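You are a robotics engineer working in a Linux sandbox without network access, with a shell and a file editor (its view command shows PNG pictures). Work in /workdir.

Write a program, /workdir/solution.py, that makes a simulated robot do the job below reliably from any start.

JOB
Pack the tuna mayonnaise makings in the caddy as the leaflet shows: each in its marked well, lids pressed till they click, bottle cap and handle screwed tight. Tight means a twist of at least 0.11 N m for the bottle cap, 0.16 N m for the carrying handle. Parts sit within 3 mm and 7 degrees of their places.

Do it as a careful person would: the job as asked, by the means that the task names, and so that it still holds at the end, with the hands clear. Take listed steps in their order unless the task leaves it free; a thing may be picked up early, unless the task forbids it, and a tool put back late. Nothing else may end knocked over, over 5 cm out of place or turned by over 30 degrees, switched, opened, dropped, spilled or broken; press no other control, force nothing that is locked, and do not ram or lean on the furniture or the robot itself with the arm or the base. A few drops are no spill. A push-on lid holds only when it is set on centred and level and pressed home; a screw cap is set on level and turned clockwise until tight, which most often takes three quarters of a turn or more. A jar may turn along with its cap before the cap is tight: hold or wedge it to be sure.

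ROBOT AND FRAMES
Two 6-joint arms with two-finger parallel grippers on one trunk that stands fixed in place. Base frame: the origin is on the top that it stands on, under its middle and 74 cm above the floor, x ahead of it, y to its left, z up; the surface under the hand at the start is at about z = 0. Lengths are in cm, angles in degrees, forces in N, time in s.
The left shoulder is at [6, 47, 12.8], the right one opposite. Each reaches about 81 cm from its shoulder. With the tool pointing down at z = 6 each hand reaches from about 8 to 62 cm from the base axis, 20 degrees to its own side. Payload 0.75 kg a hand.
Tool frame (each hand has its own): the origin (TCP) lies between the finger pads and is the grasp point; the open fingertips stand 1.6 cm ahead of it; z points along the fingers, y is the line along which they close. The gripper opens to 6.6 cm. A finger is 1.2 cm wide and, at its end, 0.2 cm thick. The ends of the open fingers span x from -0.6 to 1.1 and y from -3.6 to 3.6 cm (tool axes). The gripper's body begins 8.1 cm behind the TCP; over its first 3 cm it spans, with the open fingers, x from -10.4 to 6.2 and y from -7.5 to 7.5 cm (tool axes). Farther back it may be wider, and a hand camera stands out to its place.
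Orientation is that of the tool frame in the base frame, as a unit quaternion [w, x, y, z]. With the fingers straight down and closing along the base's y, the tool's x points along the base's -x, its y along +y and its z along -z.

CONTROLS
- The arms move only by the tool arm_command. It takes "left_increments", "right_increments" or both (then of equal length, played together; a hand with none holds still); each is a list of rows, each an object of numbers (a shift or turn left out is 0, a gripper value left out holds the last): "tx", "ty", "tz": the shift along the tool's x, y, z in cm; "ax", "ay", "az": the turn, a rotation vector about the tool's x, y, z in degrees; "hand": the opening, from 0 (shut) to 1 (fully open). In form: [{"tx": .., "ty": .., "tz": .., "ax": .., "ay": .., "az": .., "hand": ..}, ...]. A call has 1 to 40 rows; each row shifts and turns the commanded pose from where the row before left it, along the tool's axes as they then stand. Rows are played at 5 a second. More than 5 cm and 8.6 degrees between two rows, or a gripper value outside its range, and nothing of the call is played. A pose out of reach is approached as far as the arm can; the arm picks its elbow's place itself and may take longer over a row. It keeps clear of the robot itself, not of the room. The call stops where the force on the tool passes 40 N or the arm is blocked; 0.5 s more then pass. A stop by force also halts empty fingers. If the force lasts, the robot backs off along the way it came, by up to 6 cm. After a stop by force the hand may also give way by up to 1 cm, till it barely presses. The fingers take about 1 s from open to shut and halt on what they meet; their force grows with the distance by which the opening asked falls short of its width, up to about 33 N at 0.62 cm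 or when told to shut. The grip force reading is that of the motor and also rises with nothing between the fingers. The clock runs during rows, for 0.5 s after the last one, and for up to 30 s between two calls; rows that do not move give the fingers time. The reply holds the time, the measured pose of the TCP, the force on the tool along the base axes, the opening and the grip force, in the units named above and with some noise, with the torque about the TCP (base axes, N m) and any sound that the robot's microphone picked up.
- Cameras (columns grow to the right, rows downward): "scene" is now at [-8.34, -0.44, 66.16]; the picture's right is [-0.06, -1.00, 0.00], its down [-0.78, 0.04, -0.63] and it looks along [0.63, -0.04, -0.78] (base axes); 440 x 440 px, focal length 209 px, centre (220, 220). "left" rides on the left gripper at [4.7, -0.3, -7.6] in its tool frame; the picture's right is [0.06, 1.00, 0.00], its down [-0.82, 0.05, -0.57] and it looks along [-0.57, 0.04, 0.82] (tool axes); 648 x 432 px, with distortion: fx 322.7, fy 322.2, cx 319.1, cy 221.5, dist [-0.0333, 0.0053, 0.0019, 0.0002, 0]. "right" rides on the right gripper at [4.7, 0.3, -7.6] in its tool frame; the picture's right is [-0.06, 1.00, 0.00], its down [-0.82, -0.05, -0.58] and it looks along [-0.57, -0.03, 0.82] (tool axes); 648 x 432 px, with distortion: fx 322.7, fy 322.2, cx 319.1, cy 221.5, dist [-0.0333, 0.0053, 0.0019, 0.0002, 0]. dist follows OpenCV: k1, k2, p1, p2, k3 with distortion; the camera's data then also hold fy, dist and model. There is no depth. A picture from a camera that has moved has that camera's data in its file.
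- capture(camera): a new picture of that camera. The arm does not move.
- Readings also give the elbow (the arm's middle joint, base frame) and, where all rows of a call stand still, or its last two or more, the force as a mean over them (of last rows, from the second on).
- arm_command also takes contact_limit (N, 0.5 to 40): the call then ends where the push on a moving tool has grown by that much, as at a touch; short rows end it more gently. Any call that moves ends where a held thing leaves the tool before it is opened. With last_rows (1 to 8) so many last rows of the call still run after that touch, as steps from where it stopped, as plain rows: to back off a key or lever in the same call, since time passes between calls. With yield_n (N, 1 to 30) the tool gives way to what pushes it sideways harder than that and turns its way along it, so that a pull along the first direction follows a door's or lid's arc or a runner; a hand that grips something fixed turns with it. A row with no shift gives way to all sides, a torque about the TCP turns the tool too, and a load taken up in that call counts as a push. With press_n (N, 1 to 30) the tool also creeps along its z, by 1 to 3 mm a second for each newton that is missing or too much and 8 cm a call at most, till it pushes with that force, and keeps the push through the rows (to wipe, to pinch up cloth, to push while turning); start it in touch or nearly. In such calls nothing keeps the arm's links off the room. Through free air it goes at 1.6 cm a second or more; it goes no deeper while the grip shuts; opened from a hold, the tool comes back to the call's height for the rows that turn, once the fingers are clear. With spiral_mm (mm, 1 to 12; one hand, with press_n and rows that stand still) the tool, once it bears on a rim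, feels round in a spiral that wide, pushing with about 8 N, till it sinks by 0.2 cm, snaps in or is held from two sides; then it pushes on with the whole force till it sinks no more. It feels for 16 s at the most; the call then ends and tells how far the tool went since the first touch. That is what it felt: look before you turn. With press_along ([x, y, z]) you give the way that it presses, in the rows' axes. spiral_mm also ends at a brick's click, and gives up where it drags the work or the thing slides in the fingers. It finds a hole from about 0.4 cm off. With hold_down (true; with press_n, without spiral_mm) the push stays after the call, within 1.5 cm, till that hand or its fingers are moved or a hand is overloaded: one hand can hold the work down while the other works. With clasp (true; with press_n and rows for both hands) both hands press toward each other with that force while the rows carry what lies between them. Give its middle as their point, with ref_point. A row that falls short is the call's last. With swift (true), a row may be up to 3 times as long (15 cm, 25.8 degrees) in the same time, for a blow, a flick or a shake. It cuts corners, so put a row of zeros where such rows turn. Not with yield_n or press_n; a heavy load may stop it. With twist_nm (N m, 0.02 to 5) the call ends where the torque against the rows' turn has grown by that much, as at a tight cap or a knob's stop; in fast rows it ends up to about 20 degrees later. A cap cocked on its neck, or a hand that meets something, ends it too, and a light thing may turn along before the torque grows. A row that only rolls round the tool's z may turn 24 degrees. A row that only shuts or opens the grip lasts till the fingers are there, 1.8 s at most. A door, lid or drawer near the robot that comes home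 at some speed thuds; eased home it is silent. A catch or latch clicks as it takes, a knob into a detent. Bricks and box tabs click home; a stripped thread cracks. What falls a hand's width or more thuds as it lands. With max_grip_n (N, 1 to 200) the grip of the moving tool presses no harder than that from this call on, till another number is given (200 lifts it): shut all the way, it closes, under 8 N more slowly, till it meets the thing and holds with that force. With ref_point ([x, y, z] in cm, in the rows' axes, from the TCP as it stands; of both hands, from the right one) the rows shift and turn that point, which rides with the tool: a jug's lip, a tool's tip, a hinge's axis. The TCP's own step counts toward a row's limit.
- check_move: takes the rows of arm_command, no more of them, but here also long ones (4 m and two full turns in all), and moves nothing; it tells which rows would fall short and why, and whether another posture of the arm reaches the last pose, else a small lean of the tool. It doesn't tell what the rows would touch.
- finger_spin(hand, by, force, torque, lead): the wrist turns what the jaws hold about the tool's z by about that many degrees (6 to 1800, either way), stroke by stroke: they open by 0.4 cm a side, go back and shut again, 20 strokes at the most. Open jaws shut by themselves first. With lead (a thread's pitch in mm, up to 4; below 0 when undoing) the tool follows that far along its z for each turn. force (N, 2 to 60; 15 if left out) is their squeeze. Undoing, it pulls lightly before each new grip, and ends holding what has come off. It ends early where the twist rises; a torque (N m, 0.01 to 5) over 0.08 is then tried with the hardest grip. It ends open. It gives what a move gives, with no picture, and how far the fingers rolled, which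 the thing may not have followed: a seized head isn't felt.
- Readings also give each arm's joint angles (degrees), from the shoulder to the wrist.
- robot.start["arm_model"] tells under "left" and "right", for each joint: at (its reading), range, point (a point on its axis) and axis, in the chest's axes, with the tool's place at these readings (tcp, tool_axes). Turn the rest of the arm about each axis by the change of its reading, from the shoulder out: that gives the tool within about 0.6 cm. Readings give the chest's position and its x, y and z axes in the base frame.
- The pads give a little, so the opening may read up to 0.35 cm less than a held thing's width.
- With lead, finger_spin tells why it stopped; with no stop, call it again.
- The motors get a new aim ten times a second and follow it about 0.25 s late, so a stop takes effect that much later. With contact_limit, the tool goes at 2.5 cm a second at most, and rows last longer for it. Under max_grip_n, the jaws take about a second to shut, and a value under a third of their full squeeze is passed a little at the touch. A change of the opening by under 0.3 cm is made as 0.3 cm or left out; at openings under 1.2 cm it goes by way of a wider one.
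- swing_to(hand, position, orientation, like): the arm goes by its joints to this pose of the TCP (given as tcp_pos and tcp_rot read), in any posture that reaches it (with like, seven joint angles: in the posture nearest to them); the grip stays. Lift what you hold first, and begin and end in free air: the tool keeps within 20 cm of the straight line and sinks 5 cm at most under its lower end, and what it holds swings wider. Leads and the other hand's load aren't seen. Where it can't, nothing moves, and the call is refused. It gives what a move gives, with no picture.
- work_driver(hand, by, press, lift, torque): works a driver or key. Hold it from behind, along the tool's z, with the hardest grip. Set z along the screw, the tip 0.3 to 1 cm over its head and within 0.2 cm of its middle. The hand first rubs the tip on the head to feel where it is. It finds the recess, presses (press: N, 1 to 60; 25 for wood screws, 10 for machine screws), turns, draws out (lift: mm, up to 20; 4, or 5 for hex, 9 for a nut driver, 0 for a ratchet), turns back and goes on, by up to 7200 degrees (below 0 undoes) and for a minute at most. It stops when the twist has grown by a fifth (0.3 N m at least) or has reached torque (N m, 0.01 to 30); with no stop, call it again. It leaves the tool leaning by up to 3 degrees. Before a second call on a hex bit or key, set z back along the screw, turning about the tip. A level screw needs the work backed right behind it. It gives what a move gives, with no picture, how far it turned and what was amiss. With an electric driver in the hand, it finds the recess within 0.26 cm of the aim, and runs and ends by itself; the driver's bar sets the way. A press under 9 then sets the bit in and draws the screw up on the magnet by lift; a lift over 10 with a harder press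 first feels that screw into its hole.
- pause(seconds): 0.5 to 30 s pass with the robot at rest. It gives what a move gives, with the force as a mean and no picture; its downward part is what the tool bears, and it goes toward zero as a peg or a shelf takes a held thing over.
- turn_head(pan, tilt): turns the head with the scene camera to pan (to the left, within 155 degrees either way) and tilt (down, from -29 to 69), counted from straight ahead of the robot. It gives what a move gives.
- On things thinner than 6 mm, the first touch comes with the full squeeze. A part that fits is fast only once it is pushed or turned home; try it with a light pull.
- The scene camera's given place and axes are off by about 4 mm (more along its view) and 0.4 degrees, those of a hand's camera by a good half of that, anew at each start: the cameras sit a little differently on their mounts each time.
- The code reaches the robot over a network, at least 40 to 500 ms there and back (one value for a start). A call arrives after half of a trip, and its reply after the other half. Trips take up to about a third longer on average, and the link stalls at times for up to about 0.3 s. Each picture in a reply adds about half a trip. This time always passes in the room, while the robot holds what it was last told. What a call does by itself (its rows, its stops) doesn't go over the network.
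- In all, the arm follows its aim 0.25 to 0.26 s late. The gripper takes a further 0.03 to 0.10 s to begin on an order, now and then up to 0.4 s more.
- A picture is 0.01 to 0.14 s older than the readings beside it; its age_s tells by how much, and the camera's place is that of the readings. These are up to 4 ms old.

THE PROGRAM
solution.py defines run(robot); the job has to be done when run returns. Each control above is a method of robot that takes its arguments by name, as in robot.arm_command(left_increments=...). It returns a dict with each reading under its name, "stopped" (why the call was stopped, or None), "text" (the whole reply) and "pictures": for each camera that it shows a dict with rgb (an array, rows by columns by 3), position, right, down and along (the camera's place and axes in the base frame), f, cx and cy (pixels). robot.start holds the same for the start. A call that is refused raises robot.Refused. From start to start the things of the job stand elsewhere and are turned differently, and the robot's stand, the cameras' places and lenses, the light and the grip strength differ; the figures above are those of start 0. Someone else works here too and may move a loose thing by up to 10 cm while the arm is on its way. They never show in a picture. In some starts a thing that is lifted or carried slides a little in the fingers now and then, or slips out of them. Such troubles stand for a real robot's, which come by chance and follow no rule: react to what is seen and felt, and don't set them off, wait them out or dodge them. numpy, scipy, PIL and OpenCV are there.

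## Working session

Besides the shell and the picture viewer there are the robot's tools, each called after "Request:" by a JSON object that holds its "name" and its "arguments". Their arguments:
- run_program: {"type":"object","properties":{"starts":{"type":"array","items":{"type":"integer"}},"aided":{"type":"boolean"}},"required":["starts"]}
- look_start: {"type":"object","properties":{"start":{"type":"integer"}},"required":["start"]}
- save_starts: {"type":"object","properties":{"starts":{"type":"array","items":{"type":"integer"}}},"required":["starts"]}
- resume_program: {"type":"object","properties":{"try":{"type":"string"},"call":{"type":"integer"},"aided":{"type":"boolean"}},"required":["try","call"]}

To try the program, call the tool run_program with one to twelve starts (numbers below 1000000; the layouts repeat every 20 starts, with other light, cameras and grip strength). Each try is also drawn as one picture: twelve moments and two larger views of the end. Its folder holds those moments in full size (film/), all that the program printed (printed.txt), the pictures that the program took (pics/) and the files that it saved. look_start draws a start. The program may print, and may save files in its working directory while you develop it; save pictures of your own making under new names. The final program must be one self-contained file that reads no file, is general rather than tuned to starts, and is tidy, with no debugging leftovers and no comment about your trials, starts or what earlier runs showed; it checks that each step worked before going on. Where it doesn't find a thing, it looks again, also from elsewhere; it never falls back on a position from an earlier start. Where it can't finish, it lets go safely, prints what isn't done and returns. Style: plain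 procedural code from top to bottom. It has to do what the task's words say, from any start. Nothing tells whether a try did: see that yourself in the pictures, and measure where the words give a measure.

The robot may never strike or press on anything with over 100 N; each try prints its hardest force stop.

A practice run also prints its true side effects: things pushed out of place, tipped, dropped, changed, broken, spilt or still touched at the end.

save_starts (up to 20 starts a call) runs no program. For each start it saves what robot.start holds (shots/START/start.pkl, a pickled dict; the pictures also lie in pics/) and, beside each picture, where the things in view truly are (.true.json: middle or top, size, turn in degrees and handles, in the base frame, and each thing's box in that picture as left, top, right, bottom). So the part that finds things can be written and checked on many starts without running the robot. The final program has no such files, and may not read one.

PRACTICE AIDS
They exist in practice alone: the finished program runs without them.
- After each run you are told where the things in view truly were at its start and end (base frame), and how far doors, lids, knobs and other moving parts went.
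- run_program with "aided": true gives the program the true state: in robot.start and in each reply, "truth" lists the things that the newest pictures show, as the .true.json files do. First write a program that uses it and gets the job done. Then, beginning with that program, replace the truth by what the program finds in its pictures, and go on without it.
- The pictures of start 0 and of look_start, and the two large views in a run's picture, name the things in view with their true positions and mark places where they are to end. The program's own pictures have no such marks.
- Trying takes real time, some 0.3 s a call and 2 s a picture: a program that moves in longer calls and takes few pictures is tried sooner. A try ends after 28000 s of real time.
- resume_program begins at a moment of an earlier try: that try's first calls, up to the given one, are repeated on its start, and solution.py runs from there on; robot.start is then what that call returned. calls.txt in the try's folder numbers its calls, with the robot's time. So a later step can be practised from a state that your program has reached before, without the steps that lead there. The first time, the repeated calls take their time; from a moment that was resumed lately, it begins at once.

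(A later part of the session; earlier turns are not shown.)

```bash
cd /workdir && cat src/52_parts.py src/55_travel.py src/60_calibrate.py
```

```text
# ---------------------------------------------------------------- the parts' outlines

def solid_outline(solid, eye, rim, crease=None, ends=(True, True), spacing=0.3):
    """The silhouette of a solid seen from the eye, and the crease round the end that faces it."""
    low, high = solid[3:]
    points, normals = perimeter(solid, spacing)
    facing = ((eye - points) * normals).sum(1) > 0
    up = np.array([0.0, 0.0, 1.0])
    rows = []
    for z, outward, seen, wanted in ((low, -up, eye[2] < low, ends[0]), (high, up, eye[2] > high, ends[1])):
        along = np.cross(up, normals)
        if wanted:
            rows.append(edge_rows(points + z * up, along, normals + outward, rim)[facing != seen])
        if wanted and seen and crease is not None:
            rows.append(edge_rows(points + z * up, along, normals - outward, crease)[facing])
    points, normals = perimeter(solid, 0.05)
    facing = ((eye - points) * normals).sum(1) > 0
    for k in np.flatnonzero(facing != np.roll(facing, 1)):
        rows.append(segment(points[k] + low * up, points[k] + high * up, normals[k], rim, spacing))
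    return np.vstack([np.zeros((0, 12))] + rows)


def lemon_outline(eye):
    """The lemons on the faces of the bottle that are turned to the eye."""
    angles = np.linspace(0, 2 * np.pi, 28, endpoint=False)
    angles = angles[np.abs(np.sin(angles)) > 0.3]
    cos, sin, zero = np.cos(angles), np.sin(angles), 0 * angles
    middle = np.array([SHAPES['bottle'][0][0], 0.0, LEMON[0]])
    face = edge_rows(middle + np.c_[zero, LEMON[1] * cos, LEMON[2] * sin], np.c_[zero, -LEMON[1] * sin, LEMON[2] * cos],
                     np.c_[zero, cos, sin], tint_contrast(TINTS['bottle']))
    rows = [np.zeros((0, 12))]
    for quarter in (turn('z', angle)[:3, :3] for angle in range(0, 360, 90)):
        if unit(eye - quarter @ middle) @ quarter[:, 0] > 0.2:
            rows.append(np.hstack([face[:, k:k + 3] @ quarter.T for k in (0, 3, 6)] + [face[:, 9:]]))
    return np.vstack(rows)


def part_outline(name, eye):
    """The edges that a part shows to an eye at this place in the part's frame."""
    kind = THINGS[name]['kind']
    shape = SHAPES[kind]
    coloured = tint_contrast(TINTS[name]) if name in TINTS else ANY
    if kind == 'pot':
        mouth = circle(POT_MOUTH, shape[0][4], ANY, count=44)
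        mouth = mouth[(mouth[:, 6:9] @ unit(eye * (1, 1, 0)) > -0.3) & (eye[2] > shape[0][4])]
        return np.vstack([solid_outline(shape[0], eye, coloured), mouth])
    if kind == 'lid':
        radius, z = (LID_WINDOW, shape[0][4]) if eye[2] > 0 else (LID_MOUTH, 0.0)
        return np.vstack([solid_outline(shape[0], eye, ANY, BRIGHT), circle(radius, z, np.negative(BRIGHT), count=36)])
    if kind == 'cap':
        return solid_outline(shape[0], eye, coloured, spacing=0.2)
    if kind == 'bottle':
        shoulder = circle(SHOULDER, shape[0][4] + 0.05, np.negative(BRIGHT), count=32)
        shoulder = shoulder[(shoulder[:, 6:9] @ unit(eye * (1, 1, 0)) > -0.3) & (unit(eye - shoulder[:, :3])[:, 2] > 0.5)]
        return np.vstack([solid_outline(shape[0], eye, ANY), lemon_outline(eye), shoulder,
                          solid_outline(shape[2], eye, ANY, ANY, ends=(False, True), spacing=0.2)])
    points, normals = perimeter(shape[0], 0.15)
    collar = edge_rows(points + (0, 0, shape[0][4]), np.cross((0, 0, 1), normals), (0, 0, -1), coloured)
    return np.vstack([solid_outline(shape[0], eye, ANY, ends=(True, False), spacing=0.2),
                      collar[(unit(eye - collar[:, :3]) * normals).sum(1) > 0.3],
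                      solid_outline(shape[1], eye, coloured, ends=(False, False)),
                      solid_outline(shape[3], eye, coloured, ends=(False, True), spacing=0.2)])


def visible_outline(view, name, pose):
    """The part's edges that nothing hides, less those that have a well of their own colour behind them."""
    outline = part_outline(name, apply(inv(pose), view['camera'][:3, 3]))
    points = apply(pose, outline[:, :3])
    keep = in_sight_of(view, points, (name, pose))
    if name in WELLS:
        behind = apply(inv(STATE['caddy']), on_level(view, project(view, points), CADDY_TOP))
        keep &= (np.linalg.norm(behind[:, :2] - WELLS[name], axis=1) > WELL_RING + 0.25) | ~outline[:, 9:].any(1)
    return outline[keep]


def fit_part(name, views, pose, spread, reaches=(8, 4, 3), about=None):
    return fit(views, pose, lambda view, trial: visible_outline(view, name, trial), spread, reaches, about)


def is_reversed(view, name):
    """Whether a pot or the cap shows a smooth end where it should be hollow, or the other way round."""
    kind = THINGS[name]['kind']
    radius, hollow_top = HOLLOWS[kind]
    eye = apply(inv(pose_of(name)), view['camera'][:3, 3])
    top = eye[2] > HEIGHT[kind] / 2
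    end = np.array([0, 0, HEIGHT[kind] - 0.07 if top else 0.05])
    spokes = [end + np.linspace(-radius, radius, 61)[:, None] * turn('z', angle)[:3, 0] for angle in range(0, 180, 10)]
    brightness = sample(view['colour'], project(view, apply(pose_of(name), spokes)))[..., 0]
    fine, coarse = (ndimage.gaussian_filter1d(brightness, blur, mode='nearest') for blur in (1, 2))
    hollow = np.median(np.abs(fine - coarse).max(1)) > 0.085
    return unit(eye - end)[2] * (1 if top else -1) > 0.25 and hollow != (top == hollow_top)


def confirm(name, view, pose, rivals, spread, about):
    """Fits the part where it should be, unless the picture speaks clearly for one of the rival poses."""
    result = fit_part(name, [view], pose, 0.3 * np.array(spread), (5, 3, 3), about)

    def merit(trial):
        moved, turned = np.linalg.norm(step_of(inv(about) @ trial['pose'] @ inv(pose) @ about).reshape(2, 3), axis=1)
        doubt = (trial is not result) * (2 + 0.3 * turned + result['agree'] * (0.05 + 0.25 * moved + 0.02 * turned))
        return trial['agree'] * (1.5 - 0.5 / max(trial['share'], 0.4)) - doubt

    trials = [fit_part(name, [view], start, spread, (14, 8, 4, 3), about)
              for start in [pose] + rivals if result['share'] < 0.85]
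    STATE['last'] = max([result] + trials, key=merit)
    return max([result] + trials, key=merit)
# ---------------------------------------------------------------- travelling

def within_reach(hand, pose):
    """The pose, shifted, leant and spun as far as the arm's length, its elbow and its wrist ask for."""
    for _ in range(100):
        q, inward = inverse(hand, pose) - ARMS[hand]['offsets'], unit(ARMS[hand]['shoulder'][:2] - pose[:2, 3])
        if q[2] < JOINT_LOW[2] + 4:
            pose = shift(*(0.25 * inward)) @ pose
        elif elbow_room(hand, q) < 0.2:
            pose = shift(0.25 * (q[1] < 0), 0.25 * SIDE[hand] * (q[1] >= 0)) @ pose
        elif q[4] > JOINT_HIGH[4] - 2:
            pose = shift(*pose[:3, 3]) @ motion([0, 0, 0, -inward[1], inward[0], 0]) @ shift(*-pose[:3, 3]) @ pose
        elif abs(q[5]) > JOINT_HIGH[5] - 2:
            pose = pose @ turn('z', -2 * SIDE[hand] * np.sign(q[5]))
        else:
            break
    return pose


def raised(hand, pose, height):
    return within_reach(hand, shift(z=height) @ pose)


def gap_along(hand, poses):
    """How near the hand and its load come to anything at these poses."""
    arm, points = ARMS[hand], hand_points(opening(hand))
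    if arm['held']:
        points = np.vstack([points, apply(arm['grip'], skin(THINGS[arm['held']]['kind']))])
    return room(np.array([apply(pose, points) for pose in poses]), solids((hand, arm['held'])))


def arc(hand, start, end):
    """Poses along the way on which all joints turn evenly."""
    first, last = inverse(hand, start), inverse(hand, end)
    return [forward(hand, q) for q in np.linspace(first, last, 2 + int(np.abs(last - first).max() / 3))[1:]]


def route(hand, goal, stride):
    """The lowest way up, across and down to the goal that is clear; None if there is none."""
    start = tool_pose(hand)
    ends = min(gap_along(hand, [start, goal]), 0.6) - 0.3
    lowest, best = max(start[2, 3], goal[2, 3]), (0.4, None)
    for level in np.arange(lowest, max(lowest + 1, 38), 1.5):
        up, over = (raised(hand, pose, level - pose[2, 3]) for pose in (start, goal))
        rise, across, descent = ([within_reach(hand, pose) for pose in line(hand, a, b, step)]
                                 for a, b, step in ((start, up, 1.5), (up, over, stride), (over, goal, 1.5)))
        joints = np.array([inverse(hand, pose) for pose in [up] + across])
        if np.abs(np.diff(joints, axis=0)).max() > 40 or min(joint_room(hand, pose) for pose in across) < 0:
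            across = arc(hand, up, over)
        gap = gap_along(hand, across)
        if (gap > best[0] and gap_along(hand, rise + descent) > ends
                and min(joint_room(hand, pose) for pose in (over, goal)) > 0):
            best = (gap, sum((leg + leg[-1:] * (len(leg) > 1) for leg in (rise, across, descent)), []))
        if best[0] > 2.0:
            break
    return best[1]


def in_plane(hand, place, lean):
    """The tool pose at this place that leans straight away from its shoulder."""
    return shift(*place) @ pointing_down(heading(place - ARMS[hand]['shoulder']), lean)


def swing(hand, goal):
    """Pitches the hand to a pose in its arm's plane, which leads safely through a straight wrist."""
    now = tool_pose(hand)
    start = in_plane(hand, now[:3, 3], 180 - tilt(now))
    for lift in (shift(z=height) for height in (0, 3, 6, 10, 15)):
        poses = line(hand, start, lift @ start) + line(hand, lift @ start, lift @ goal)
        if gap_along(hand, poses[1:]) > 0.5:
            return follow(hand, poses)
    raise Setback(f'the {hand} hand has no room to turn')


def travel(hand, goal, required=True):
    """Takes the hand to the goal over whatever stands between."""
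    poses = route(hand, goal, 2.2 if ARMS[hand]['held'] else 3.2)
    if poses is None and required:
        raise Setback(f'the {hand} hand has no clear way')
    if poses is not None:
        follow(hand, poses)
    return poses is not None


def parking_pose(hand):
    return shift(30, -42 * SIDE[hand], 25) @ pointing_down(0)


def park(hand):
    """Takes the hand out of the other's way."""
    place = parking_pose(hand)
    if np.linalg.norm(tool_pose(hand)[:3, 3] - place[:3, 3]) > 3:
        travel(hand, place)
# ---------------------------------------------------------------- finding the caddy and calibrating

def well_outline(count=48):
    return np.vstack([circle(WELL_RING, 0.0, tint_contrast(WELL_TINTS[name], WOOD), place, count)
                      for name, place in WELLS.items()])


def caddy_outline(view, _):
    outline = np.vstack([well_outline(), rectangle(CADDY_HALF, 0.0, (1.2, 0, 0), spacing=0.7),
                         rectangle([BOTTLE_WELL_HALF] * 2, 0.065, (0.0, -1.3, 2.2), BOTTLE_WELL)])
    return outline[in_sight_of(view, apply(STATE['caddy'], outline[:, :3]))]


def locate_caddy():
    """Finds the caddy roughly with the scene camera."""
    for attempt in range(3):
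        if attempt:
            call('turn_head', pan=25.0 * (-1) ** attempt, tilt=50.0)
        view = photograph('scene')
        shifts, best = level_shifts(24, 0.8), (0.0, None)
        for yaw in range(-180, 180, 8):
            pose = shift(34, 0, CADDY_TOP) @ turn('z', yaw)
            scores = scan(view, pose, well_outline(8), shifts, gap=2.0)
            if scores.max() > best[0]:
                best = (scores.max(), shift(*shifts[scores.argmax()]) @ pose)
        if best[0] > 0.4:
            pose = fit([view], best[1], lambda *_: well_outline(24), (1, 1, 0, 0, 0, 6), (3, 2))['pose']
            return STATE.update(caddy=pose, table=pose @ shift(z=-CADDY_TOP))
    raise Setback('the caddy was not found')


def sight_caddy(view, reach):
    """The caddy's pose as this picture shows it, sought within reach of where it is expected."""
    pose, shifts, best = STATE['caddy'], level_shifts(reach, 0.3), (-1.0, None)
    for yaw in ((-4, 0, 4) if reach > 1 else (0,)):
        scores = scan(view, pose @ turn('z', yaw), well_outline(24), shifts, gap=5.0)
        if scores.max() > best[0]:
            best = (scores.max(), shift(*shifts[scores.argmax()]) @ pose @ turn('z', yaw))
    result = fit([view], best[1], caddy_outline, (2, 2, 2, 5, 5, 5), (14, 8, 5, 3, 3))
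    return result if result['share'] > 0.75 and result['agree'] > 130 else None


def solve_calibration(sightings):
    """Joint offsets, camera mounts and the caddy's pose that explain all sightings of the caddy."""
    start = STATE['caddy']
    spread = np.r_[[1.0, 1.0, 1.0, 3.0, 2.0, 3.0, 0.3, 0.3, 0.3, 0.3, 0.3, 0.3] * 2, 2.0, 2.0, 5.0]

    def caddy_at(values):
        return start @ motion([values[24], values[25], 0, 0, 0, values[26]])

    def misses(values):
        parts = [values / spread]
        for view, in_camera, weights in sightings:
            own = values[:12] if view['hand'] == 'left' else values[12:24]
            camera = corrected(view['hand'], view['joints'], view['reported'], own[:6]) @ motion(own[6:])
            parts.append(weights @ step_of(inv(camera @ in_camera) @ caddy_at(values)))
        return np.concatenate(parts)

    values = least_squares(misses, np.zeros(27), loss='soft_l1', f_scale=3.0, max_nfev=25).x
    for hand, own in (('left', values[:12]), ('right', values[12:24])):
        ARMS[hand].update(offsets=own[:6], mount=own[6:])
    STATE.update(caddy=caddy_at(values), table=caddy_at(values) @ shift(z=-CADDY_TOP))


def viewpoint(target, distance, yaw, lean=0.0, slant=0.0):
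    """A tool pose from which the camera sees the target in the open part of its picture."""
    pose = pointing_down(yaw, lean) @ turn('x', slant)
    return shift(*target) @ pose @ shift(-4.7 + 0.33 * distance, 0, 7.6 - 0.94 * distance)


def calibrate():
    """Shows each hand the caddy from several sides and learns how its readings are off."""
    sightings = []
    for hand, side in SIDE.items():
        count = 0
        for distance, yaw, lean, slant in ((26, 20, 5, 0), (22, -55, 0, 12), (18, -10, 18, -8), (20, 45, 28, 0),
                                           (18, 110, 12, 8), (22, 150, -5, -14), (17, 60, -6, 0), (27, 70, 16, 6),
                                           (24, 0, 12, 0), (24, 90, 20, 0), (20, 35, 10, 0)):
            pose = viewpoint(STATE['caddy'][:3, 3], distance, side * yaw, lean, side * slant)
            if count >= 8 or not travel(hand, within_reach(hand, pose), required=False):
                continue
            view = photograph(hand)
            result = sight_caddy(view, 0.9) if count >= 2 else None
            result = result or sight_caddy(view, 4.0)
            if result:
                floor = np.diag([0.03, 0.03, 0.03, 0.07, 0.07, 0.07]) ** 2
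                weights = np.linalg.cholesky(inv(0.1 * result['covariance'] + floor)).T
                sightings.append((view, inv(view['camera']) @ result['pose'], weights))
                solve_calibration(sightings)
                count += 1
        if count < 5:
            raise Setback(f'the {hand} hand could not be calibrated on the caddy')
        park(hand)
```

```bash
cd /workdir && cat src/65_seek.py src/67_tumbled.py src/70_plan.py
```

```text
# ---------------------------------------------------------------- finding the parts

def paint(colour, tint):
    """How much these colour features look like the tint, from 0 to 1."""
    size = np.linalg.norm(tint, axis=-1)
    red, blue = np.transpose(unit(np.asarray(tint)))
    along, across = colour[..., 1] * red + colour[..., 2] * blue, colour[..., 2] * red - colour[..., 1] * blue
    return np.clip(along / size / 0.25 - 1, 0, 1) * np.exp(-0.5 * (across / (0.07 + 0.25 * np.abs(along))) ** 2)


def colour_match(view, name, pose):
    """How well the colours just inside the part's edges are those that it should have there."""
    outline = visible_outline(view, name, pose)
    pixels, normals = edge_pixels(view, pose, outline)
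    distance = np.linalg.norm(pose[:3, 3] - view['camera'][:3, 3])
    inside = pixels - max(1.5, 35 / distance) * normals
    free = sample(view['free'], inside) > 0.99
    colour, contrast = sample(view['colour'], inside)[free], outline[free, 9:]
    tinted, plain = np.abs(contrast[:, 1:]).sum(1) > 0, np.abs(contrast).sum(1) == 0
    tints = contrast[tinted, 1:] / (contrast[tinted, 1:] ** 2).sum(1)[:, None]
    matches = [paint(colour[tinted], tints)]
    if THINGS[name]['kind'] != 'pot' and (name != 'handle' or tilt(pose) > 45):
        matches.append(np.exp(-0.5 * (np.linalg.norm(colour[plain, 1:], axis=1) / 0.2) ** 2))
    return min([match.mean() for match in matches if len(match) > 4], default=1.0)


def spots(view, name):
    """Where the picture may show the part's mark: pixels with their strengths."""
    kind, cell = THINGS[name]['kind'], 0.3
    height, blur, inner, outer, least = MARKS[kind]
    if kind in ('lid', 'handle'):
        layer = view['colour'] @ (BRIGHT if kind == 'lid' else tint_contrast(TINTS[name]))
    else:
        layer = paint(view['colour'], TINTS[name])
    x, y = np.mgrid[-6:68:cell, -62:62:cell]
    grid = np.dstack([x, y, 0 * x + BOARD_TOP + height])
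    pixels = project(view, grid)
    weight, total = (cv2.GaussianBlur(sample(np.float32(values * view['free']), pixels), (0, 0), blur / cell)
                     for values in (1, layer))
    near = np.linalg.norm(grid - view['camera'][:3, 3], axis=2) < 50
    mean = np.where((weight > 0.6) & near, total / np.maximum(weight, 0.6), np.nan)
    ways = [turn('z', angle)[:2, 0] / cell for angle in range(0, 360, 45)]
    steps = [np.roll(mean, np.round(inner * way).astype(int), (0, 1))
             - np.roll(mean, np.round(outer * way).astype(int), (0, 1)) for way in ways]
    strength = np.sort(np.nan_to_num(steps), axis=0)[2:5].mean(0)
    peaks = (strength == ndimage.maximum_filter(strength, 9)) & (strength > least)
    return list(zip(strength[peaks], pixels[peaks]))


def resting_poses(name):
    """The ways in which a part may rest at the origin, each with the place of its mark on it."""
    kind = THINGS[name]['kind']
    if kind == 'bottle':
        lemon = (-SHAPES[kind][0][0], 0, LEMON[0])
        return [(pose, lemon) for yaw in range(0, 360, 15) for pose in (turn('z', yaw), lying_pose(kind, (0, 0, 0), yaw))]
    mark = (0, 0, GRIP_HEIGHT[kind] if kind == 'handle' else MARKS[kind][0])
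    directions = {'handle': range(0, 360, 8), 'pot': range(0, 360, 20), 'cap': range(0, 180, 20)}.get(kind, ())
    poses = [(np.eye(4), mark)] + [(lying_pose(kind, (0, 0, 0), direction), mark) for direction in directions]
    return poses + [(upturned(kind), (0, 0, 0))] * (kind == 'lid' and THINGS[name]['fallen'])


def ground_heights(point, margin):
    """The heights of the surfaces that lie under this point or within the margin of it."""
    on_caddy = (np.abs(apply(inv(STATE['caddy']), point)[:2]) - CADDY_HALF).max()
    on_board = (np.abs(apply(inv(STATE['table']), point)[:2] - BOARD_MIDDLE) - BOARD_HALF).max()
    surfaces = ((CADDY_TOP, on_caddy < margin), (BOARD_TOP, on_board < margin and on_caddy > -margin),
                (0.0, on_board > -margin))
    return [height for height, there in surfaces if there]


def leaning(pose):
    """The pose of a lid on the table, propped up on the board where it reaches over its edge."""
    place, radius = apply(inv(STATE['table']), pose[:3, 3])[:2] - BOARD_MIDDLE, SHAPES['lid'][0][0]
    beyond = np.abs(place) - BOARD_HALF
    if beyond.max() > radius:
        return pose
    rise = BOARD_TOP / (radius + max(beyond.max(), 0.2))
    outward = heading(STATE['table'][:2, :2] @ (np.sign(place) * (beyond == beyond.max())))
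    return pose @ shift(z=radius * rise) @ turn('z', outward) @ turn('y', np.degrees(np.arcsin(rise)))


def is_taken(view, name, pose):
    """Whether the picture shows another known part in the direction of this pose."""
    eye = view['camera'][:3, 3]
    ray = unit(middle_of(THINGS[name]['kind'], pose) - eye)
    others = [middle_of(thing['kind'], pose_of(known)) for known, thing in THINGS.items()
              if known != name and pose_of(known) is not None]
    return any(np.linalg.norm(np.cross(middle - eye, ray)) < 1.8 for middle in others)


def guesses(view, name, pixel):
    """Poses that would put the part's mark at this pixel without running into anything known."""
    kind, world, found = THINGS[name]['kind'], solids((name, 'table', 'board', 'wall', 'peg', 'stud', *SIDE)), []
    for pose, mark in resting_poses(name):
        at = apply(pose, mark)
        for ground in (0.0, BOARD_TOP, CADDY_TOP):
            point = on_level(view, pixel, ground + at[2])[0]
            guess = shift(*(point - at)) @ pose
            sight = point + np.linspace(0, 0.6, 14)[:, None] * (view['camera'][:3, 3] - point)
            facing = kind != 'bottle' or unit(view['camera'][:3, 3] - point) @ pose[:3, 0] < -0.2
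            if (facing and ground in ground_heights(middle_of(kind, guess), 1.0) and room(sight, world) > -0.2
                    and room(apply(guess, [(0, 0, 1), (0, 0, HEIGHT[kind])]), world) > 0):
                found.append(leaning(guess) if kind == 'lid' and not ground and tilt(guess) < 45 else guess)
    return [guess for guess in found if not is_taken(view, name, guess)]


def likelihood(name, pose):
    return 0.8 if THINGS[name]['kind'] in HOLLOWS and tilt(pose) > 45 and not THINGS[name]['fallen'] else 1.0


def judge(view, name, pose, slack=1.0):
    """Fits the part near this pose and rates from 0 to 1 how well the picture bears it out."""
    kind = THINGS[name]['kind']
    lean = 8.0 if kind == 'lid' else slack * (2.0 if tilt(pose) > 3 else 0.5)
    spread = (0.6, 0.6, min(0.25 * slack, 0.8), lean, lean, 5.0 * (kind == 'bottle' or tilt(pose) > 45))
    result = fit_part(name, [view], pose, spread, (9, 5, 3), shift(*middle_of(kind, pose)))
    pose = result['pose']
    whole = len(part_outline(name, apply(inv(pose), view['camera'][:3, 3])))
    result['edges'] = min(result['share'], 1.6 * result['agree'] / whole)
    result['rating'] = result['edges'] * min(1.0, colour_match(view, name, pose) / 0.55) * likelihood(name, pose)
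    floor = min(ground_heights(middle_of(kind, pose), 3.0) + [BOARD_TOP]) - 0.1
    result['pose'] = shift(z=max(floor - apply(pose, skin(kind))[:, 2].min(), 0.0)) @ pose
    result['sight'] = middle_of(kind, pose) - view['camera'][:3, 3]
    return result


def best_match(view, name, poses, reach):
    """The best fit of the part within reach of any of these poses."""
    shifts, ranked = level_shifts(reach, 0.25), []
    for pose in poses:
        outline = part_outline(name, apply(inv(pose), view['camera'][:3, 3]))
        distance = np.linalg.norm(pose[:3, 3] - view['camera'][:3, 3])
        scores = scan(view, pose, outline[::2], shifts, gap=max(2.0, 70 / distance))
        ranked.append((scores.max() * likelihood(name, pose), shift(*shifts[scores.argmax()]) @ pose))
    ranked.sort(key=lambda entry: -entry[0])
    results = [judge(view, name, pose) for score, pose in ranked[:4] if score > max(0.08, 0.7 * ranked[0][0])]
    return max(results, key=rating, default=None)


def rating(result):
    return result['rating'] if result else 0.0


def identify(name, views):
    """The fit of the part that these pictures bear out best; None if they show nothing like it."""
    candidates = [(strength, view, pixel) for view in views for strength, pixel in spots(view, name)]
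    on_peg = [STATE['table'] @ shift(*PEG, BOARD_TOP)] * (name == 'handle')
    best, tried = max((best_match(view, name, on_peg, 0.5) for view in views), key=rating, default=None), 0
    for _, view, pixel in sorted(candidates, key=lambda candidate: -candidate[0]):
        poses = guesses(view, name, pixel)
        tried += bool(poses)
        result = best_match(view, name, poses, 2.0 if THINGS[name]['kind'] == 'pot' else 1.0)
        if rating(result) > rating(best) and not is_taken(view, name, result['pose']):
            best = result
        if rating(best) > 0.78 - 0.004 * tried or tried > 60:
            break
    return best


def cross_check(name, result, views):
    """The fit along this one's line of sight, on its own level or the next, that all the pictures agree on best."""
    kind, slope = THINGS[name]['kind'], result['sight'] / result['sight'][2]
    twins = [shift(*(rise * slope)) @ result['pose'] for rise in (0.0, -BOARD_TOP, BOARD_TOP)]
    lean = 5.0 if kind == 'lid' else 2.0 if tilt(result['pose']) > 3 else 0.5
    spread = (0.3, 0.3, 0.3, lean, lean, 2.0 * (kind == 'bottle' or tilt(result['pose']) > 45))
    fits = [fit_part(name, views, twin, spread, (6, 4, 3), shift(*middle_of(kind, twin))) for twin in twins]
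    return max(fits, key=lambda trial: trial['agree'] + 10 * (trial is fits[0]))
# ---------------------------------------------------------------- finding a part that has tumbled

def likeness(view, name):
    """How much each pixel looks like the part; where its like or the fingers are known to be, it is left open."""
    group = next((group for group in LOOKALIKES if THINGS[name]['kind'] in group or name in group), ())
    if 'lid' in group:
        bright = np.clip(view['colour'][..., 0] - np.percentile(view['colour'][..., 0], 90) + 1.3, 0, 0.5) / 0.5
        layer = bright * np.exp(-0.5 * (np.linalg.norm(view['colour'][..., 1:], axis=2) / 0.15) ** 2)
    else:
        layer = paint(view['colour'], TINTS[name])
    shapes = [apply(pose_of(known), skin(thing['kind'])) for known, thing in THINGS.items()
              if (known in group or thing['kind'] in group) and pose_of(known) is not None]
    shapes += [apply(STATE['caddy'], circle(WELL_RING, 0, ANY, WELLS[known])[:, :3]) for known in {name, *group} & set(WELLS)]
    layer = np.float32(np.where(view['free'] > 0, layer, 0.4))
    for points in shapes:
        covered = cv2.fillConvexPoly(np.zeros_like(layer), cv2.convexHull(np.int32(project(view, points))), 1)
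        layer = np.minimum(layer, 1 - 0.6 * covered)
    return layer


def lumps(name, views, near):
    """The places round this one where most pictures show something like the part, the likeliest first."""
    cell = 0.5
    grid = np.moveaxis(np.mgrid[-16:16:cell, -16:16:cell, 0:14:cell], 0, -1) + near * (1, 1, 0)
    votes = np.prod([0.4 + sample(likeness(view, name) - 0.3, project(view, grid)) for view in views], axis=0)
    empty = distances(grid.reshape(-1, 3), solids((name, 'caddy', *SIDE))).min(0) > 0
    votes = votes ** (2 / len(views)) * empty.reshape(votes.shape)
    size = LUMP[THINGS[name]['kind']] / cell
    strength = ndimage.gaussian_filter(votes, size) - ndimage.gaussian_filter(votes, 2.2 * size)
    peaks = (strength == ndimage.maximum_filter(strength, 7)) & (strength > 0.3 * strength.max())
    return grid[peaks][np.argsort(-strength[peaks])]


def all_turns(kind):
    """Evenly spread ways in which a part may be turned about the middle of its thick end."""
    step = {'handle': 10, 'bottle': 18}.get(kind, 20)
    middle = shift(z=-(GRIP_HEIGHT[kind] if kind == 'handle' else HEIGHT[kind] / 2))
    return [turn('z', direction) @ turn('y', slope) @ turn('z', spin) @ middle for slope in range(0, 181, step)
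            for direction in np.linspace(0, 360, int(360 * np.sin(np.radians(slope)) / step) + 1, endpoint=False)
            for spin in ((0, 30, 60) if kind == 'bottle' else (0,))]


def tumbled_fits(name, views, place):
    """Fits of the part to these pictures, however it is turned, near this place."""
    kind, ranked = THINGS[name]['kind'], []
    shifts = np.mgrid[-1.2:1.3:0.4, -1.2:1.3:0.4, -1.8:1.9:0.6].reshape(3, -1).T
    for pose in (shift(*place) @ way for way in all_turns(kind)):
        outlines = [visible_outline(view, name, pose)[::3] for view in views]
        scores = sum((len(outline) * scan(view, pose, outline, shifts, 4.0)
                      for view, outline in zip(views, outlines) if len(outline)), np.zeros(len(shifts)))
        ranked.append((scores.max(), shift(*shifts[scores.argmax()]) @ pose))
    ranked.sort(key=lambda entry: -entry[0])
    spread = (0.6, 0.6, 0.6, 10.0, 10.0, 10.0 * (kind == 'bottle'))
    return [fit_part(name, views, pose, spread, (10, 7, 4, 3), pose @ shift(z=HEIGHT[kind] / 2)) for _, pose in ranked[:8]]


def consensus(name, result, views):
    """Rates from 0 to 1 how well the pictures together bear a fit out."""
    pose = result['pose']
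    vacant = room(middle_of(THINGS[name]['kind'], pose), solids((name, 'caddy', *SIDE))) > -0.3
    colour = np.median([colour_match(view, name, pose) for view in views])
    return vacant * min(result['share'], result['agree'] / 150) * min(1.0, colour / 0.55) * likelihood(name, pose)


def locate(name, views, near):
    """The part's pose near this place, at rest in the usual way or any other; None if the pictures do not show it."""
    resting = identify(name, views)
    fits = [cross_check(name, resting, views)] if resting else []
    best = max([(consensus(name, result, views), 0, result) for result in fits], default=(0.0,))
    for place in lumps(name, views, near)[:4]:
        if best[0] < 0.72:
            fits = tumbled_fits(name, views, place)
            best = max([best] + [(consensus(name, result, views) - 0.03, 0, result) for result in fits], key=lambda entry: entry[0])
    STATE['located'] = best
    return best[2]['pose'] if best[0] > 0.5 else None
# ---------------------------------------------------------------- choosing hand and grip

def width_of(name, grip):
    """How wide the part is where this grip, the part's pose in the tool frame, pinches it."""
    shape = SHAPES[THINGS[name]['kind']]
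    height = apply(inv(grip), PINCH)[2]
    return 2 * next((solid for solid in shape if height < solid[4]), shape[-1])[0]


def open_width(name, grip):
    return min(width_of(name, grip) + 1.8, FULL_OPENING)


def turns_of(name):
    """The turns about its axis that leave a part as it was."""
    return [turn('z', angle) for angle in range(0, 360, 90 if name == 'bottle' else 10)]


def grips_of(name, leans):
    """Grips that lean this far from the part's axis, each with its cost."""
    kind, grips = THINGS[name]['kind'], []
    for lean in leans:
        quarters, on_axis = round(abs(lean) / 90), name in THREADS and lean == 0
        heights = ([GRIP_HEIGHT[kind]], SIDE_GRIP_HEIGHTS[kind], [HEIGHT[kind] - GRIP_HEIGHT[kind]])[quarters]
        for rank, height in enumerate(heights):
            pose = shift(z=height) @ pointing_down(0, lean) @ shift(*-PINCH) @ shift(PAD_X * on_axis, 0, 0.3 * (quarters == 1))
            grips.append((inv(pose), abs(abs(lean) - 90 * quarters) / 25 + 0.2 * rank))
    return grips


def passing_room(name, grip):
    """How well the right hand clears the left one if it takes over a part that this holds in this grip."""
    top = grips_of(name, [0])[0][0]
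    points = apply(inv(top), hand_points(open_width(name, top)))
    left = as_world(hand_solids('left', inv(grip), width_of(name, grip)))
    gaps = [room(apply(spin, points), left) for spin in turns_of(name)]
    return np.percentile(gaps, 95) if grip[0, 2] < -0.55 else -np.inf


def passing_grips(name, leans):
    """Those grips with these leans from which the right hand can take the part over."""
    grips = [(grip, cost, passing_room(name, grip)) for grip, cost in grips_of(name, leans)]
    return [(grip, cost + 1.5 * max(0.7 - gap, 0.0)) for grip, cost, gap in grips if gap > -0.2]


def ease(hand, pose, points, worlds):
    """How comfortable a pose and the way down to it are; minus infinity if they are out of the question."""
    if pose[2, 2] > -0.7:
        return -np.inf
    joints = min(joint_room(hand, pose) - 5, joint_room(hand, shift(z=2.5) @ pose))
    if joints < 0:
        return -np.inf
    way = [raised(hand, pose, height) for height in (0, 1, 2, 3.5, 5, 7)] + [pose @ shift(z=-back) for back in (2, 4, 6)]
    swept = np.array([apply(station, points) for station in way])
    ground, beside = room(swept[0], worlds[0]), room(swept, worlds[1])
    if ground < -0.3 or beside < -0.3:
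        return -np.inf
    q = inverse(hand, pose)
    return (min(joints / 12, 1) + np.interp(beside, (-0.3, 0.05, 0.5, 1.5), (-4.0, 0.4, 1.5, 2.5)) + min(ground / 0.2, 1)
            - abs(q[3]) / 60 - abs(q[5]) / 400 - max(45 - q[2], 0) / 30)


def best_pose(hand, name, grip, place, without=()):
    """The easiest tool pose that holds the part at this place, and its ease."""
    over_caddy = (np.abs(apply(inv(STATE['caddy']), place[:3, 3])[:2]) < CADDY_HALF).all()
    ground = ('table', 'board', 'caddy') if over_caddy else ('table', 'board')
    everything = set(solids()[0])
    idle = [side for side in SIDE if side == hand or side != holder(name)]
    worlds = solids(everything - set(ground)), solids((name, *idle, *ground, *without))
    points, best = hand_points(open_width(name, grip)), (None, -np.inf)
    for spin in turns_of(name):
        pose = place @ spin @ inv(grip)
        score = ease(hand, pose, points, worlds) - 1.5 * sum(alike(pose, old) for old in STATE['shunned'])
        if score > best[1]:
            best = (pose, score)
    return best


def plan(name, pose, grips, goals=((None, 0.0),), hands=SIDE):
    """The best hand, grip and goal for carrying a part from this pose; None if no hand can do it.

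    A goal is a place with the names of what the part is to touch there; each comes with its cost."""
    best = (-np.inf, None)
    for hand in hands:
        for grip, cost in grips:
            score = best_pose(hand, name, grip, pose)[1] - cost
            for goal, extra in goals if score + 4.5 > best[0] else ():
                total = score - extra + (best_pose(hand, name, grip, *goal)[1] if goal else 4.5)
                if total > best[0]:
                    best = (total, {'hand': hand, 'grip': grip, 'goal': goal, 'ease': total})
    return best[1]


def comfort(choice):
    return choice['ease'] if choice else -np.inf
```

```bash
cd /workdir && cat src/72_look.py src/75_handle.py
```

```text
# ---------------------------------------------------------------- looking

def outlooks(table):
    """The hands and poses for a table of places to look at, each with its place."""
    for hand, side in SIDE.items():
        for (x, y), yaw, lean in table:
            target = apply(STATE['table'], (x, -side * y, BOARD_TOP))
            yield hand, within_reach(hand, viewpoint(target, 30, -side * yaw, lean)), target


def look_from(hand, pose):
    """The picture from this pose in a list; an empty list if the hand cannot go there."""
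    park(other(hand))
    if not ARMS[hand]['held'] and opening(hand) < FULL_OPENING - 0.3:
        set_opening(hand, FULL_OPENING)
    return [photograph(hand)] if travel(hand, pose, required=False) else []


def survey():
    """Looks over the whole table and notes where the parts are."""
    views = [view for hand, pose, _ in outlooks(SURVEY) for view in look_from(hand, pose)]
    for name in THINGS:
        result = identify(name, views) if pose_of(name) is None else None
        if rating(result) > CONVINCING:
            set_pose(name, cross_check(name, result, views)['pose'])


def search_near(name, near):
    """Looks at a place from four sides; the part's pose if it is there, else None."""
    hands = sorted(SIDE, key=lambda hand: SIDE[hand] * near[1])
    poses = [(hand, viewpoint(np.r_[near[:2], 3.0], 28, heading(near - ARMS[hand]['shoulder']) + swerve, 10))
             for hand in hands for swerve in (-45, 45)]
    views = [view for hand, pose in poses for view in look_from(hand, within_reach(hand, pose))]
    return locate(name, views, near) if views else None


def search_afar(name, near):
    """Looks over the table from one place after another, the nearest first, for the part's pose."""
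    stations, best, views = list(outlooks(SECOND_LOOKS + SURVEY)), None, []
    if near is not None:
        stations.sort(key=lambda station: np.linalg.norm(station[2] - near))
    for count, (hand, pose, _) in enumerate(stations):
        fresh = look_from(hand, pose)
        views += fresh
        best = max(best, identify(name, fresh), key=rating)
        if len(views) > 1 and rating(best) > max(0.65 - 0.02 * count, CONVINCING):
            break
    if rating(best) > 0.45:
        return cross_check(name, best, views)['pose']
    return search_near(name, best['pose'][:3, 3]) if best else None


def search(name):
    """Finds a part again, beginning where it was last seen."""
    near = THINGS[name]['last seen']
    pose = None if near is None else search_near(name, near)
    pose = search_afar(name, near) if pose is None else pose
    if pose is None:
        raise Setback(f'the {name} was not found')
    set_pose(name, pose)


def lose(name, fallen=True):
    THINGS[name].update({'last seen': middle_of(THINGS[name]['kind'], pose_of(name)), 'pose': None, 'packed': False})
    THINGS[name]['fallen'] |= fallen


def look_at(view, name):
    """Corrects a loose part's pose by a close picture of where it should be."""
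    before = pose_of(name)
    result = max(judge(view, name, before), best_match(view, name, [before], 1.25), key=rating)
    if rating(result) < 0.5:
        result = max(result, judge(view, name, result['pose'], 12.0), key=rating)
    STATE['last'] = result
    unmoved = np.linalg.norm((result['pose'] - before)[:3, 3]) < 0.3
    if rating(result) > (0.33 if unmoved else 0.4) or result['edges'] > 0.48:
        return set_pose(name, result['pose'])
    lose(name, fallen=False)
    raise Setback(f'the {name} is not where it was')


def resight_caddy(view):
    """Brings the caddy's pose up to date, as far as the picture shows the caddy."""
    level = shift(*STATE['caddy'][:2, 3], CADDY_TOP) @ turn('z', heading(STATE['caddy'][:3, 0]))
    result = fit([view], level, caddy_outline, (0.4, 0.4, 0.15, 0.1, 0.1, 0.7), (12, 6, 3))
    STATE['last'] = result
    if result['visible'] >= 10 and result['share'] < 0.4:
        STATE['caddy in doubt'] = True
        raise Setback('the caddy is not where it was')
    if result['visible'] >= 10:
        STATE['caddy'] = result['pose']


def refind_caddy():
    """Seeks the caddy all round the place where it was."""
    for hand, yaw in (('right', 20), ('left', -20), ('right', 70), ('left', -70)):
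        for view in look_from(hand, within_reach(hand, viewpoint(STATE['caddy'][:3, 3], 30, yaw, 8))):
            start, shifts = STATE['caddy'], level_shifts(12, 0.5)
            poses = [start @ turn('z', angle) for angle in range(-40, 41, 4)]
            scores = np.array([scan(view, pose, well_outline(16), shifts, gap=4.0) for pose in poses])
            k, j = np.unravel_index(scores.argmax(), scores.shape)
            STATE['caddy'] = shift(*shifts[j]) @ poses[k]
            for _ in range(2):
                result = fit([view], STATE['caddy'], caddy_outline, (1, 1, 0.1, 0.1, 0.1, 4), (10, 5, 3))
                STATE['caddy'] = result['pose']
            if result['share'] > 0.6 and result['agree'] > 80:
                STATE['caddy in doubt'] = False
                return
            STATE['caddy'] = start
    raise Setback('the caddy was not found again')
# ---------------------------------------------------------------- picking up and setting down

def grasp_pose(hand, name, grip, place, without=()):
    pose = best_pose(hand, name, grip, place, without)[0]
    if pose is None:
        raise Setback(f'the {hand} hand has no room at the {name}')
    STATE['last chosen'] = [pose]
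    return pose


def check_grip(hand):
    """Measures how the part sits in the fingers and returns the picture."""
    arm = ARMS[hand]
    name, view = arm['held'], photograph(hand)
    if opening(hand) < width_of(name, arm['grip']) - 0.7:
        raise Setback(f'the {name} has left the fingers')
    pose, pinch = pose_of(name), view['tool'] @ shift(*PINCH)
    slid = [pinch @ shift(z=slide) @ turn('y', lean) @ inv(pinch) @ pose for slide in (0.0, 0.7) for lean in (-14, 0, 14)]
    result = confirm(name, view, pose, slid, (0.3, 0.3, 0.3, 0.4, 2.5, 0.5), pinch)
    arm['grip'] = inv(view['tool']) @ result['pose']
    return view


def check_ends(hand):
    """Measures the grip, and of a part that has fallen also which of its ends is which."""
    name, view = ARMS[hand]['held'], check_grip(hand)
    kind = THINGS[name]['kind']
    if kind in HOLLOWS and THINGS[name]['fallen'] and is_reversed(view, name):
        ARMS[hand]['grip'] = ARMS[hand]['grip'] @ upturned(kind)


def close_on(hand, name, grasp):
    """Brings the open fingers round the part, shuts them on it and tells how they hold it."""
    grip = inv(grasp) @ pose_of(name)
    near = grasp @ shift(z=-2.0)
    set_opening(hand, open_width(name, grip))
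    move(hand, near, 1.0)
    settle(hand, near, 0.2)
    if not ARMS[other(hand)]['held']:
        before = pose_of(name)
        look_at(photograph(hand), name)
        change = middle_of(THINGS[name]['kind'], pose_of(name)) - middle_of(THINGS[name]['kind'], before)
        if np.linalg.norm(change) > 0.6:
            raise Setback(f'the {name} has shifted')
        grasp = shift(*change) @ grasp
    move(hand, grasp, 0.5)
    settle(hand, grasp, 0.12, tries=3)
    squeeze(hand, SQUEEZE[THINGS[name]['kind']])
    if abs(opening(hand) - width_of(name, grip)) > 0.6:
        raise Setback(f'the fingers did not shut on the {name} as they should')
    grip = inv(tool_pose(hand)) @ pose_of(name)
    return shift(y=-apply(grip, [0, 0, apply(inv(grip), PINCH)[2]])[1]) @ grip


def pick(hand, name, grip):
    """Takes a close look at the part, grasps it and lifts it."""
    park(other(hand))
    set_opening(hand, FULL_OPENING)
    travel(hand, raised(hand, grasp_pose(hand, name, grip, pose_of(name)) @ shift(z=-6), 1))
    look_at(photograph(hand), name)
    grasp = grasp_pose(hand, name, grip, pose_of(name))
    ARMS[hand].update(grip=close_on(hand, name, grasp), held=name)
    THINGS[name]['fallen'] |= tilt(pose_of(name)) > 45
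    move(hand, raised(hand, grasp, 3), 0.8)
    check_ends(hand)


def draw_back(hand):
    move(hand, within_reach(hand, tool_pose(hand) @ shift(z=-6)), 1.0)


def let_go(hand):
    """Opens the fingers and draws them back."""
    arm = ARMS[hand]
    name = arm['held']
    set_pose(name, pose_of(name))
    arm['held'] = None
    set_opening(hand, open_width(name, arm['grip']))
    draw_back(hand)


def put_down(hand, place):
    """Sets the held part down on open ground and looks where it has come to rest."""
    name, grip = ARMS[hand]['held'], ARMS[hand]['grip']
    tool = grasp_pose(hand, name, grip, place)
    travel(hand, raised(hand, tool, 2.5))
    place = tool @ grip
    check_grip(hand)
    tool = place @ inv(ARMS[hand]['grip'])
    move(hand, shift(z=-0.1) @ tool, 0.4)
    let_go(hand)
    look_at(photograph(hand), name)


def resting_ways(kind, stance):
    """Poses in which a part can rest that way up."""
    if stance == 'lying':
        return [lying_pose(kind, (0, 0, 0), direction) for direction in range(-150, 0, 30) if kind in LYING]
    return [upturned(kind)] if stance == 'upturned' else [np.eye(4)] + [turn('z', 45)] * (kind == 'bottle')


def stage_places(name, ways):
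    """The free places in front of the board where the part, turned like one of these poses, meets the table."""
    kind, world = THINGS[name]['kind'], solids((name, 'table', *SIDE))
    ways = [shift(*-middle_of(kind, way)[:2], -apply(way, skin(kind))[:, 2].min() + 0.05) @ way for way in ways]
    places = [shift(*apply(STATE['table'], (*spot, 0))) @ way for spot in STAGE for way in ways]
    return [place for place in places if room(apply(place, skin(kind)), world) > 1.0]


def end_hand_over():
    """Parts the hands and turns the left one down again."""
    level = tool_pose('left')
    if not ARMS['left']['held']:
        move('left', level @ shift(z=-5), 1.0)
    park('right')
    swing('left', in_plane('left', apply(level, (0, 0, -8)) * (1, 1, 0) + (0, 0, 13), 0))
    park('left')


def hand_over(name):
    """The left hand turns its load upright in front of the board and the right takes it from above."""
    left, world = ARMS['left'], solids((name, 'table', 'board', *SIDE))
    spots = [apply(STATE['table'], (*spot, 0)) for spot in STAGE[:3]]
    spot = max(spots, key=lambda place: min(room(place + (0, 0, 3), world), 7.0))
    lean = min(heading((-left['grip'][2, 2], -left['grip'][0, 2])) % 360, 110)
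    level = in_plane('left', spot, lean) @ shift(*-PINCH)
    load = np.vstack([hand_points(opening('left')), apply(left['grip'], skin(THINGS[name]['kind']))])
    level = shift(z=3.0 - apply(level, load)[:, 2].min()) @ level
    travel('left', in_plane('left', spot + (0, 0, 13), 0))
    swing('left', level)
    settle('left', level, 0.3)
    grip = grips_of(name, [0])[0][0]
    set_opening('right', FULL_OPENING)
    travel('right', within_reach('right', grasp_pose('right', name, grip, pose_of(name)) @ shift(z=-5.5)))
    view, pinch = photograph('right'), tool_pose('left') @ shift(*PINCH)
    slid = [pinch @ shift(x=slide) @ turn('y', angle) @ inv(pinch) @ pose_of(name)
            for slide in (0.0, -0.8, 0.8) for angle in range(-30, 31, 10)]
    result = confirm(name, view, pose_of(name), slid, (0.6, 0.6, 0.6, 2.0, 3.0, 2.0), pinch)
    if result['share'] < 0.4:
        raise Setback(f'the right hand does not see the {name} in the left one')
    left['grip'] = inv(tool_pose('left')) @ result['pose']
    grip = close_on('right', name, grasp_pose('right', name, grip, pose_of(name)))
    set_opening('left', FULL_OPENING)
    left['held'] = None
    ARMS['right'].update(held=name, grip=grip)
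    end_hand_over()
    check_ends('right')


def set_aside(hand):
    """Puts the held part down in front of the board, as it is held if it cannot be made to rest."""
    name, grip = ARMS[hand]['held'], ARMS[hand]['grip']
    for ways in (resting_ways(THINGS[name]['kind'], stances(pointing_down(0) @ grip)[0]), [pointing_down(0) @ grip]):
        for place in stage_places(name, ways):
            if best_pose(hand, name, grip, place)[0] is not None:
                return put_down(hand, place)
    raise Setback(f'there is no free place for the {name}')


def fits_grip(hand, goal):
    """Whether the hand can set its load at the goal as it holds it; a thread needs a straight hand."""
    name, grip = ARMS[hand]['held'], ARMS[hand]['grip']
    return (name not in THREADS or tilt(grip) > 174) and best_pose(hand, name, grip, *goal)[0] is not None


def carrying_plan(name, goal, pose):
    """How to take a part from this pose toward its goal; what is not upright goes by way of the left hand."""
    choices = []
    for stance in stances(pose):
        if stance == 'upright':
            choices.append(plan(name, pose, grips_of(name, (0,) if name in THREADS else LEANS[stance]), [(goal, 0.0)]))
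        else:
            choices.append(plan(name, pose, passing_grips(name, LEANS[stance]), hands=['left']))
    return max(choices, key=comfort)


def staging_plan(name, goal):
    """How to move a part to a place from where a hand can carry it to its goal."""
    choices = []
    for stance in stances(pose_of(name)):
        places = stage_places(name, resting_ways(THINGS[name]['kind'], stance))
        goals = [((place, ()), max(8.0 - comfort(carrying_plan(name, goal, place)), 0.0)) for place in places]
        grips = grips_of(name, LEANS[stance] + STAGING_LEANS[stance])
        choices.append(plan(name, pose_of(name), grips, [(place, cost) for place, cost in goals if cost < 3.0]))
    return max(choices, key=comfort)


def fetch(name, goal):
    """Gets the part into a hand that can set it at the goal, and tells which hand that is."""
    for _ in range(4):
        hand = holder(name)
        if hand == 'left' and not fits_grip(hand, goal) and passing_room(name, ARMS[hand]['grip']) > -0.3:
            hand_over(name)
            hand = holder(name)
        if hand and fits_grip(hand, goal):
            return hand
        if hand:
            set_aside(hand)
        if pose_of(name) is None:
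            search(name)
        direct = carrying_plan(name, goal, pose_of(name))
        staged = staging_plan(name, goal) if comfort(direct) < 5.5 else None
        choice = staged if comfort(staged) > comfort(direct) + 1 else direct
        if not choice:
            lose(name, fallen=False)
            raise Setback(f'no hand can get at the {name}')
        pick(choice['hand'], name, choice['grip'])
        if choice is staged:
            put_down(choice['hand'], choice['goal'][0])
    raise Setback(f'the {name} could not be taken in a useful grip')
```

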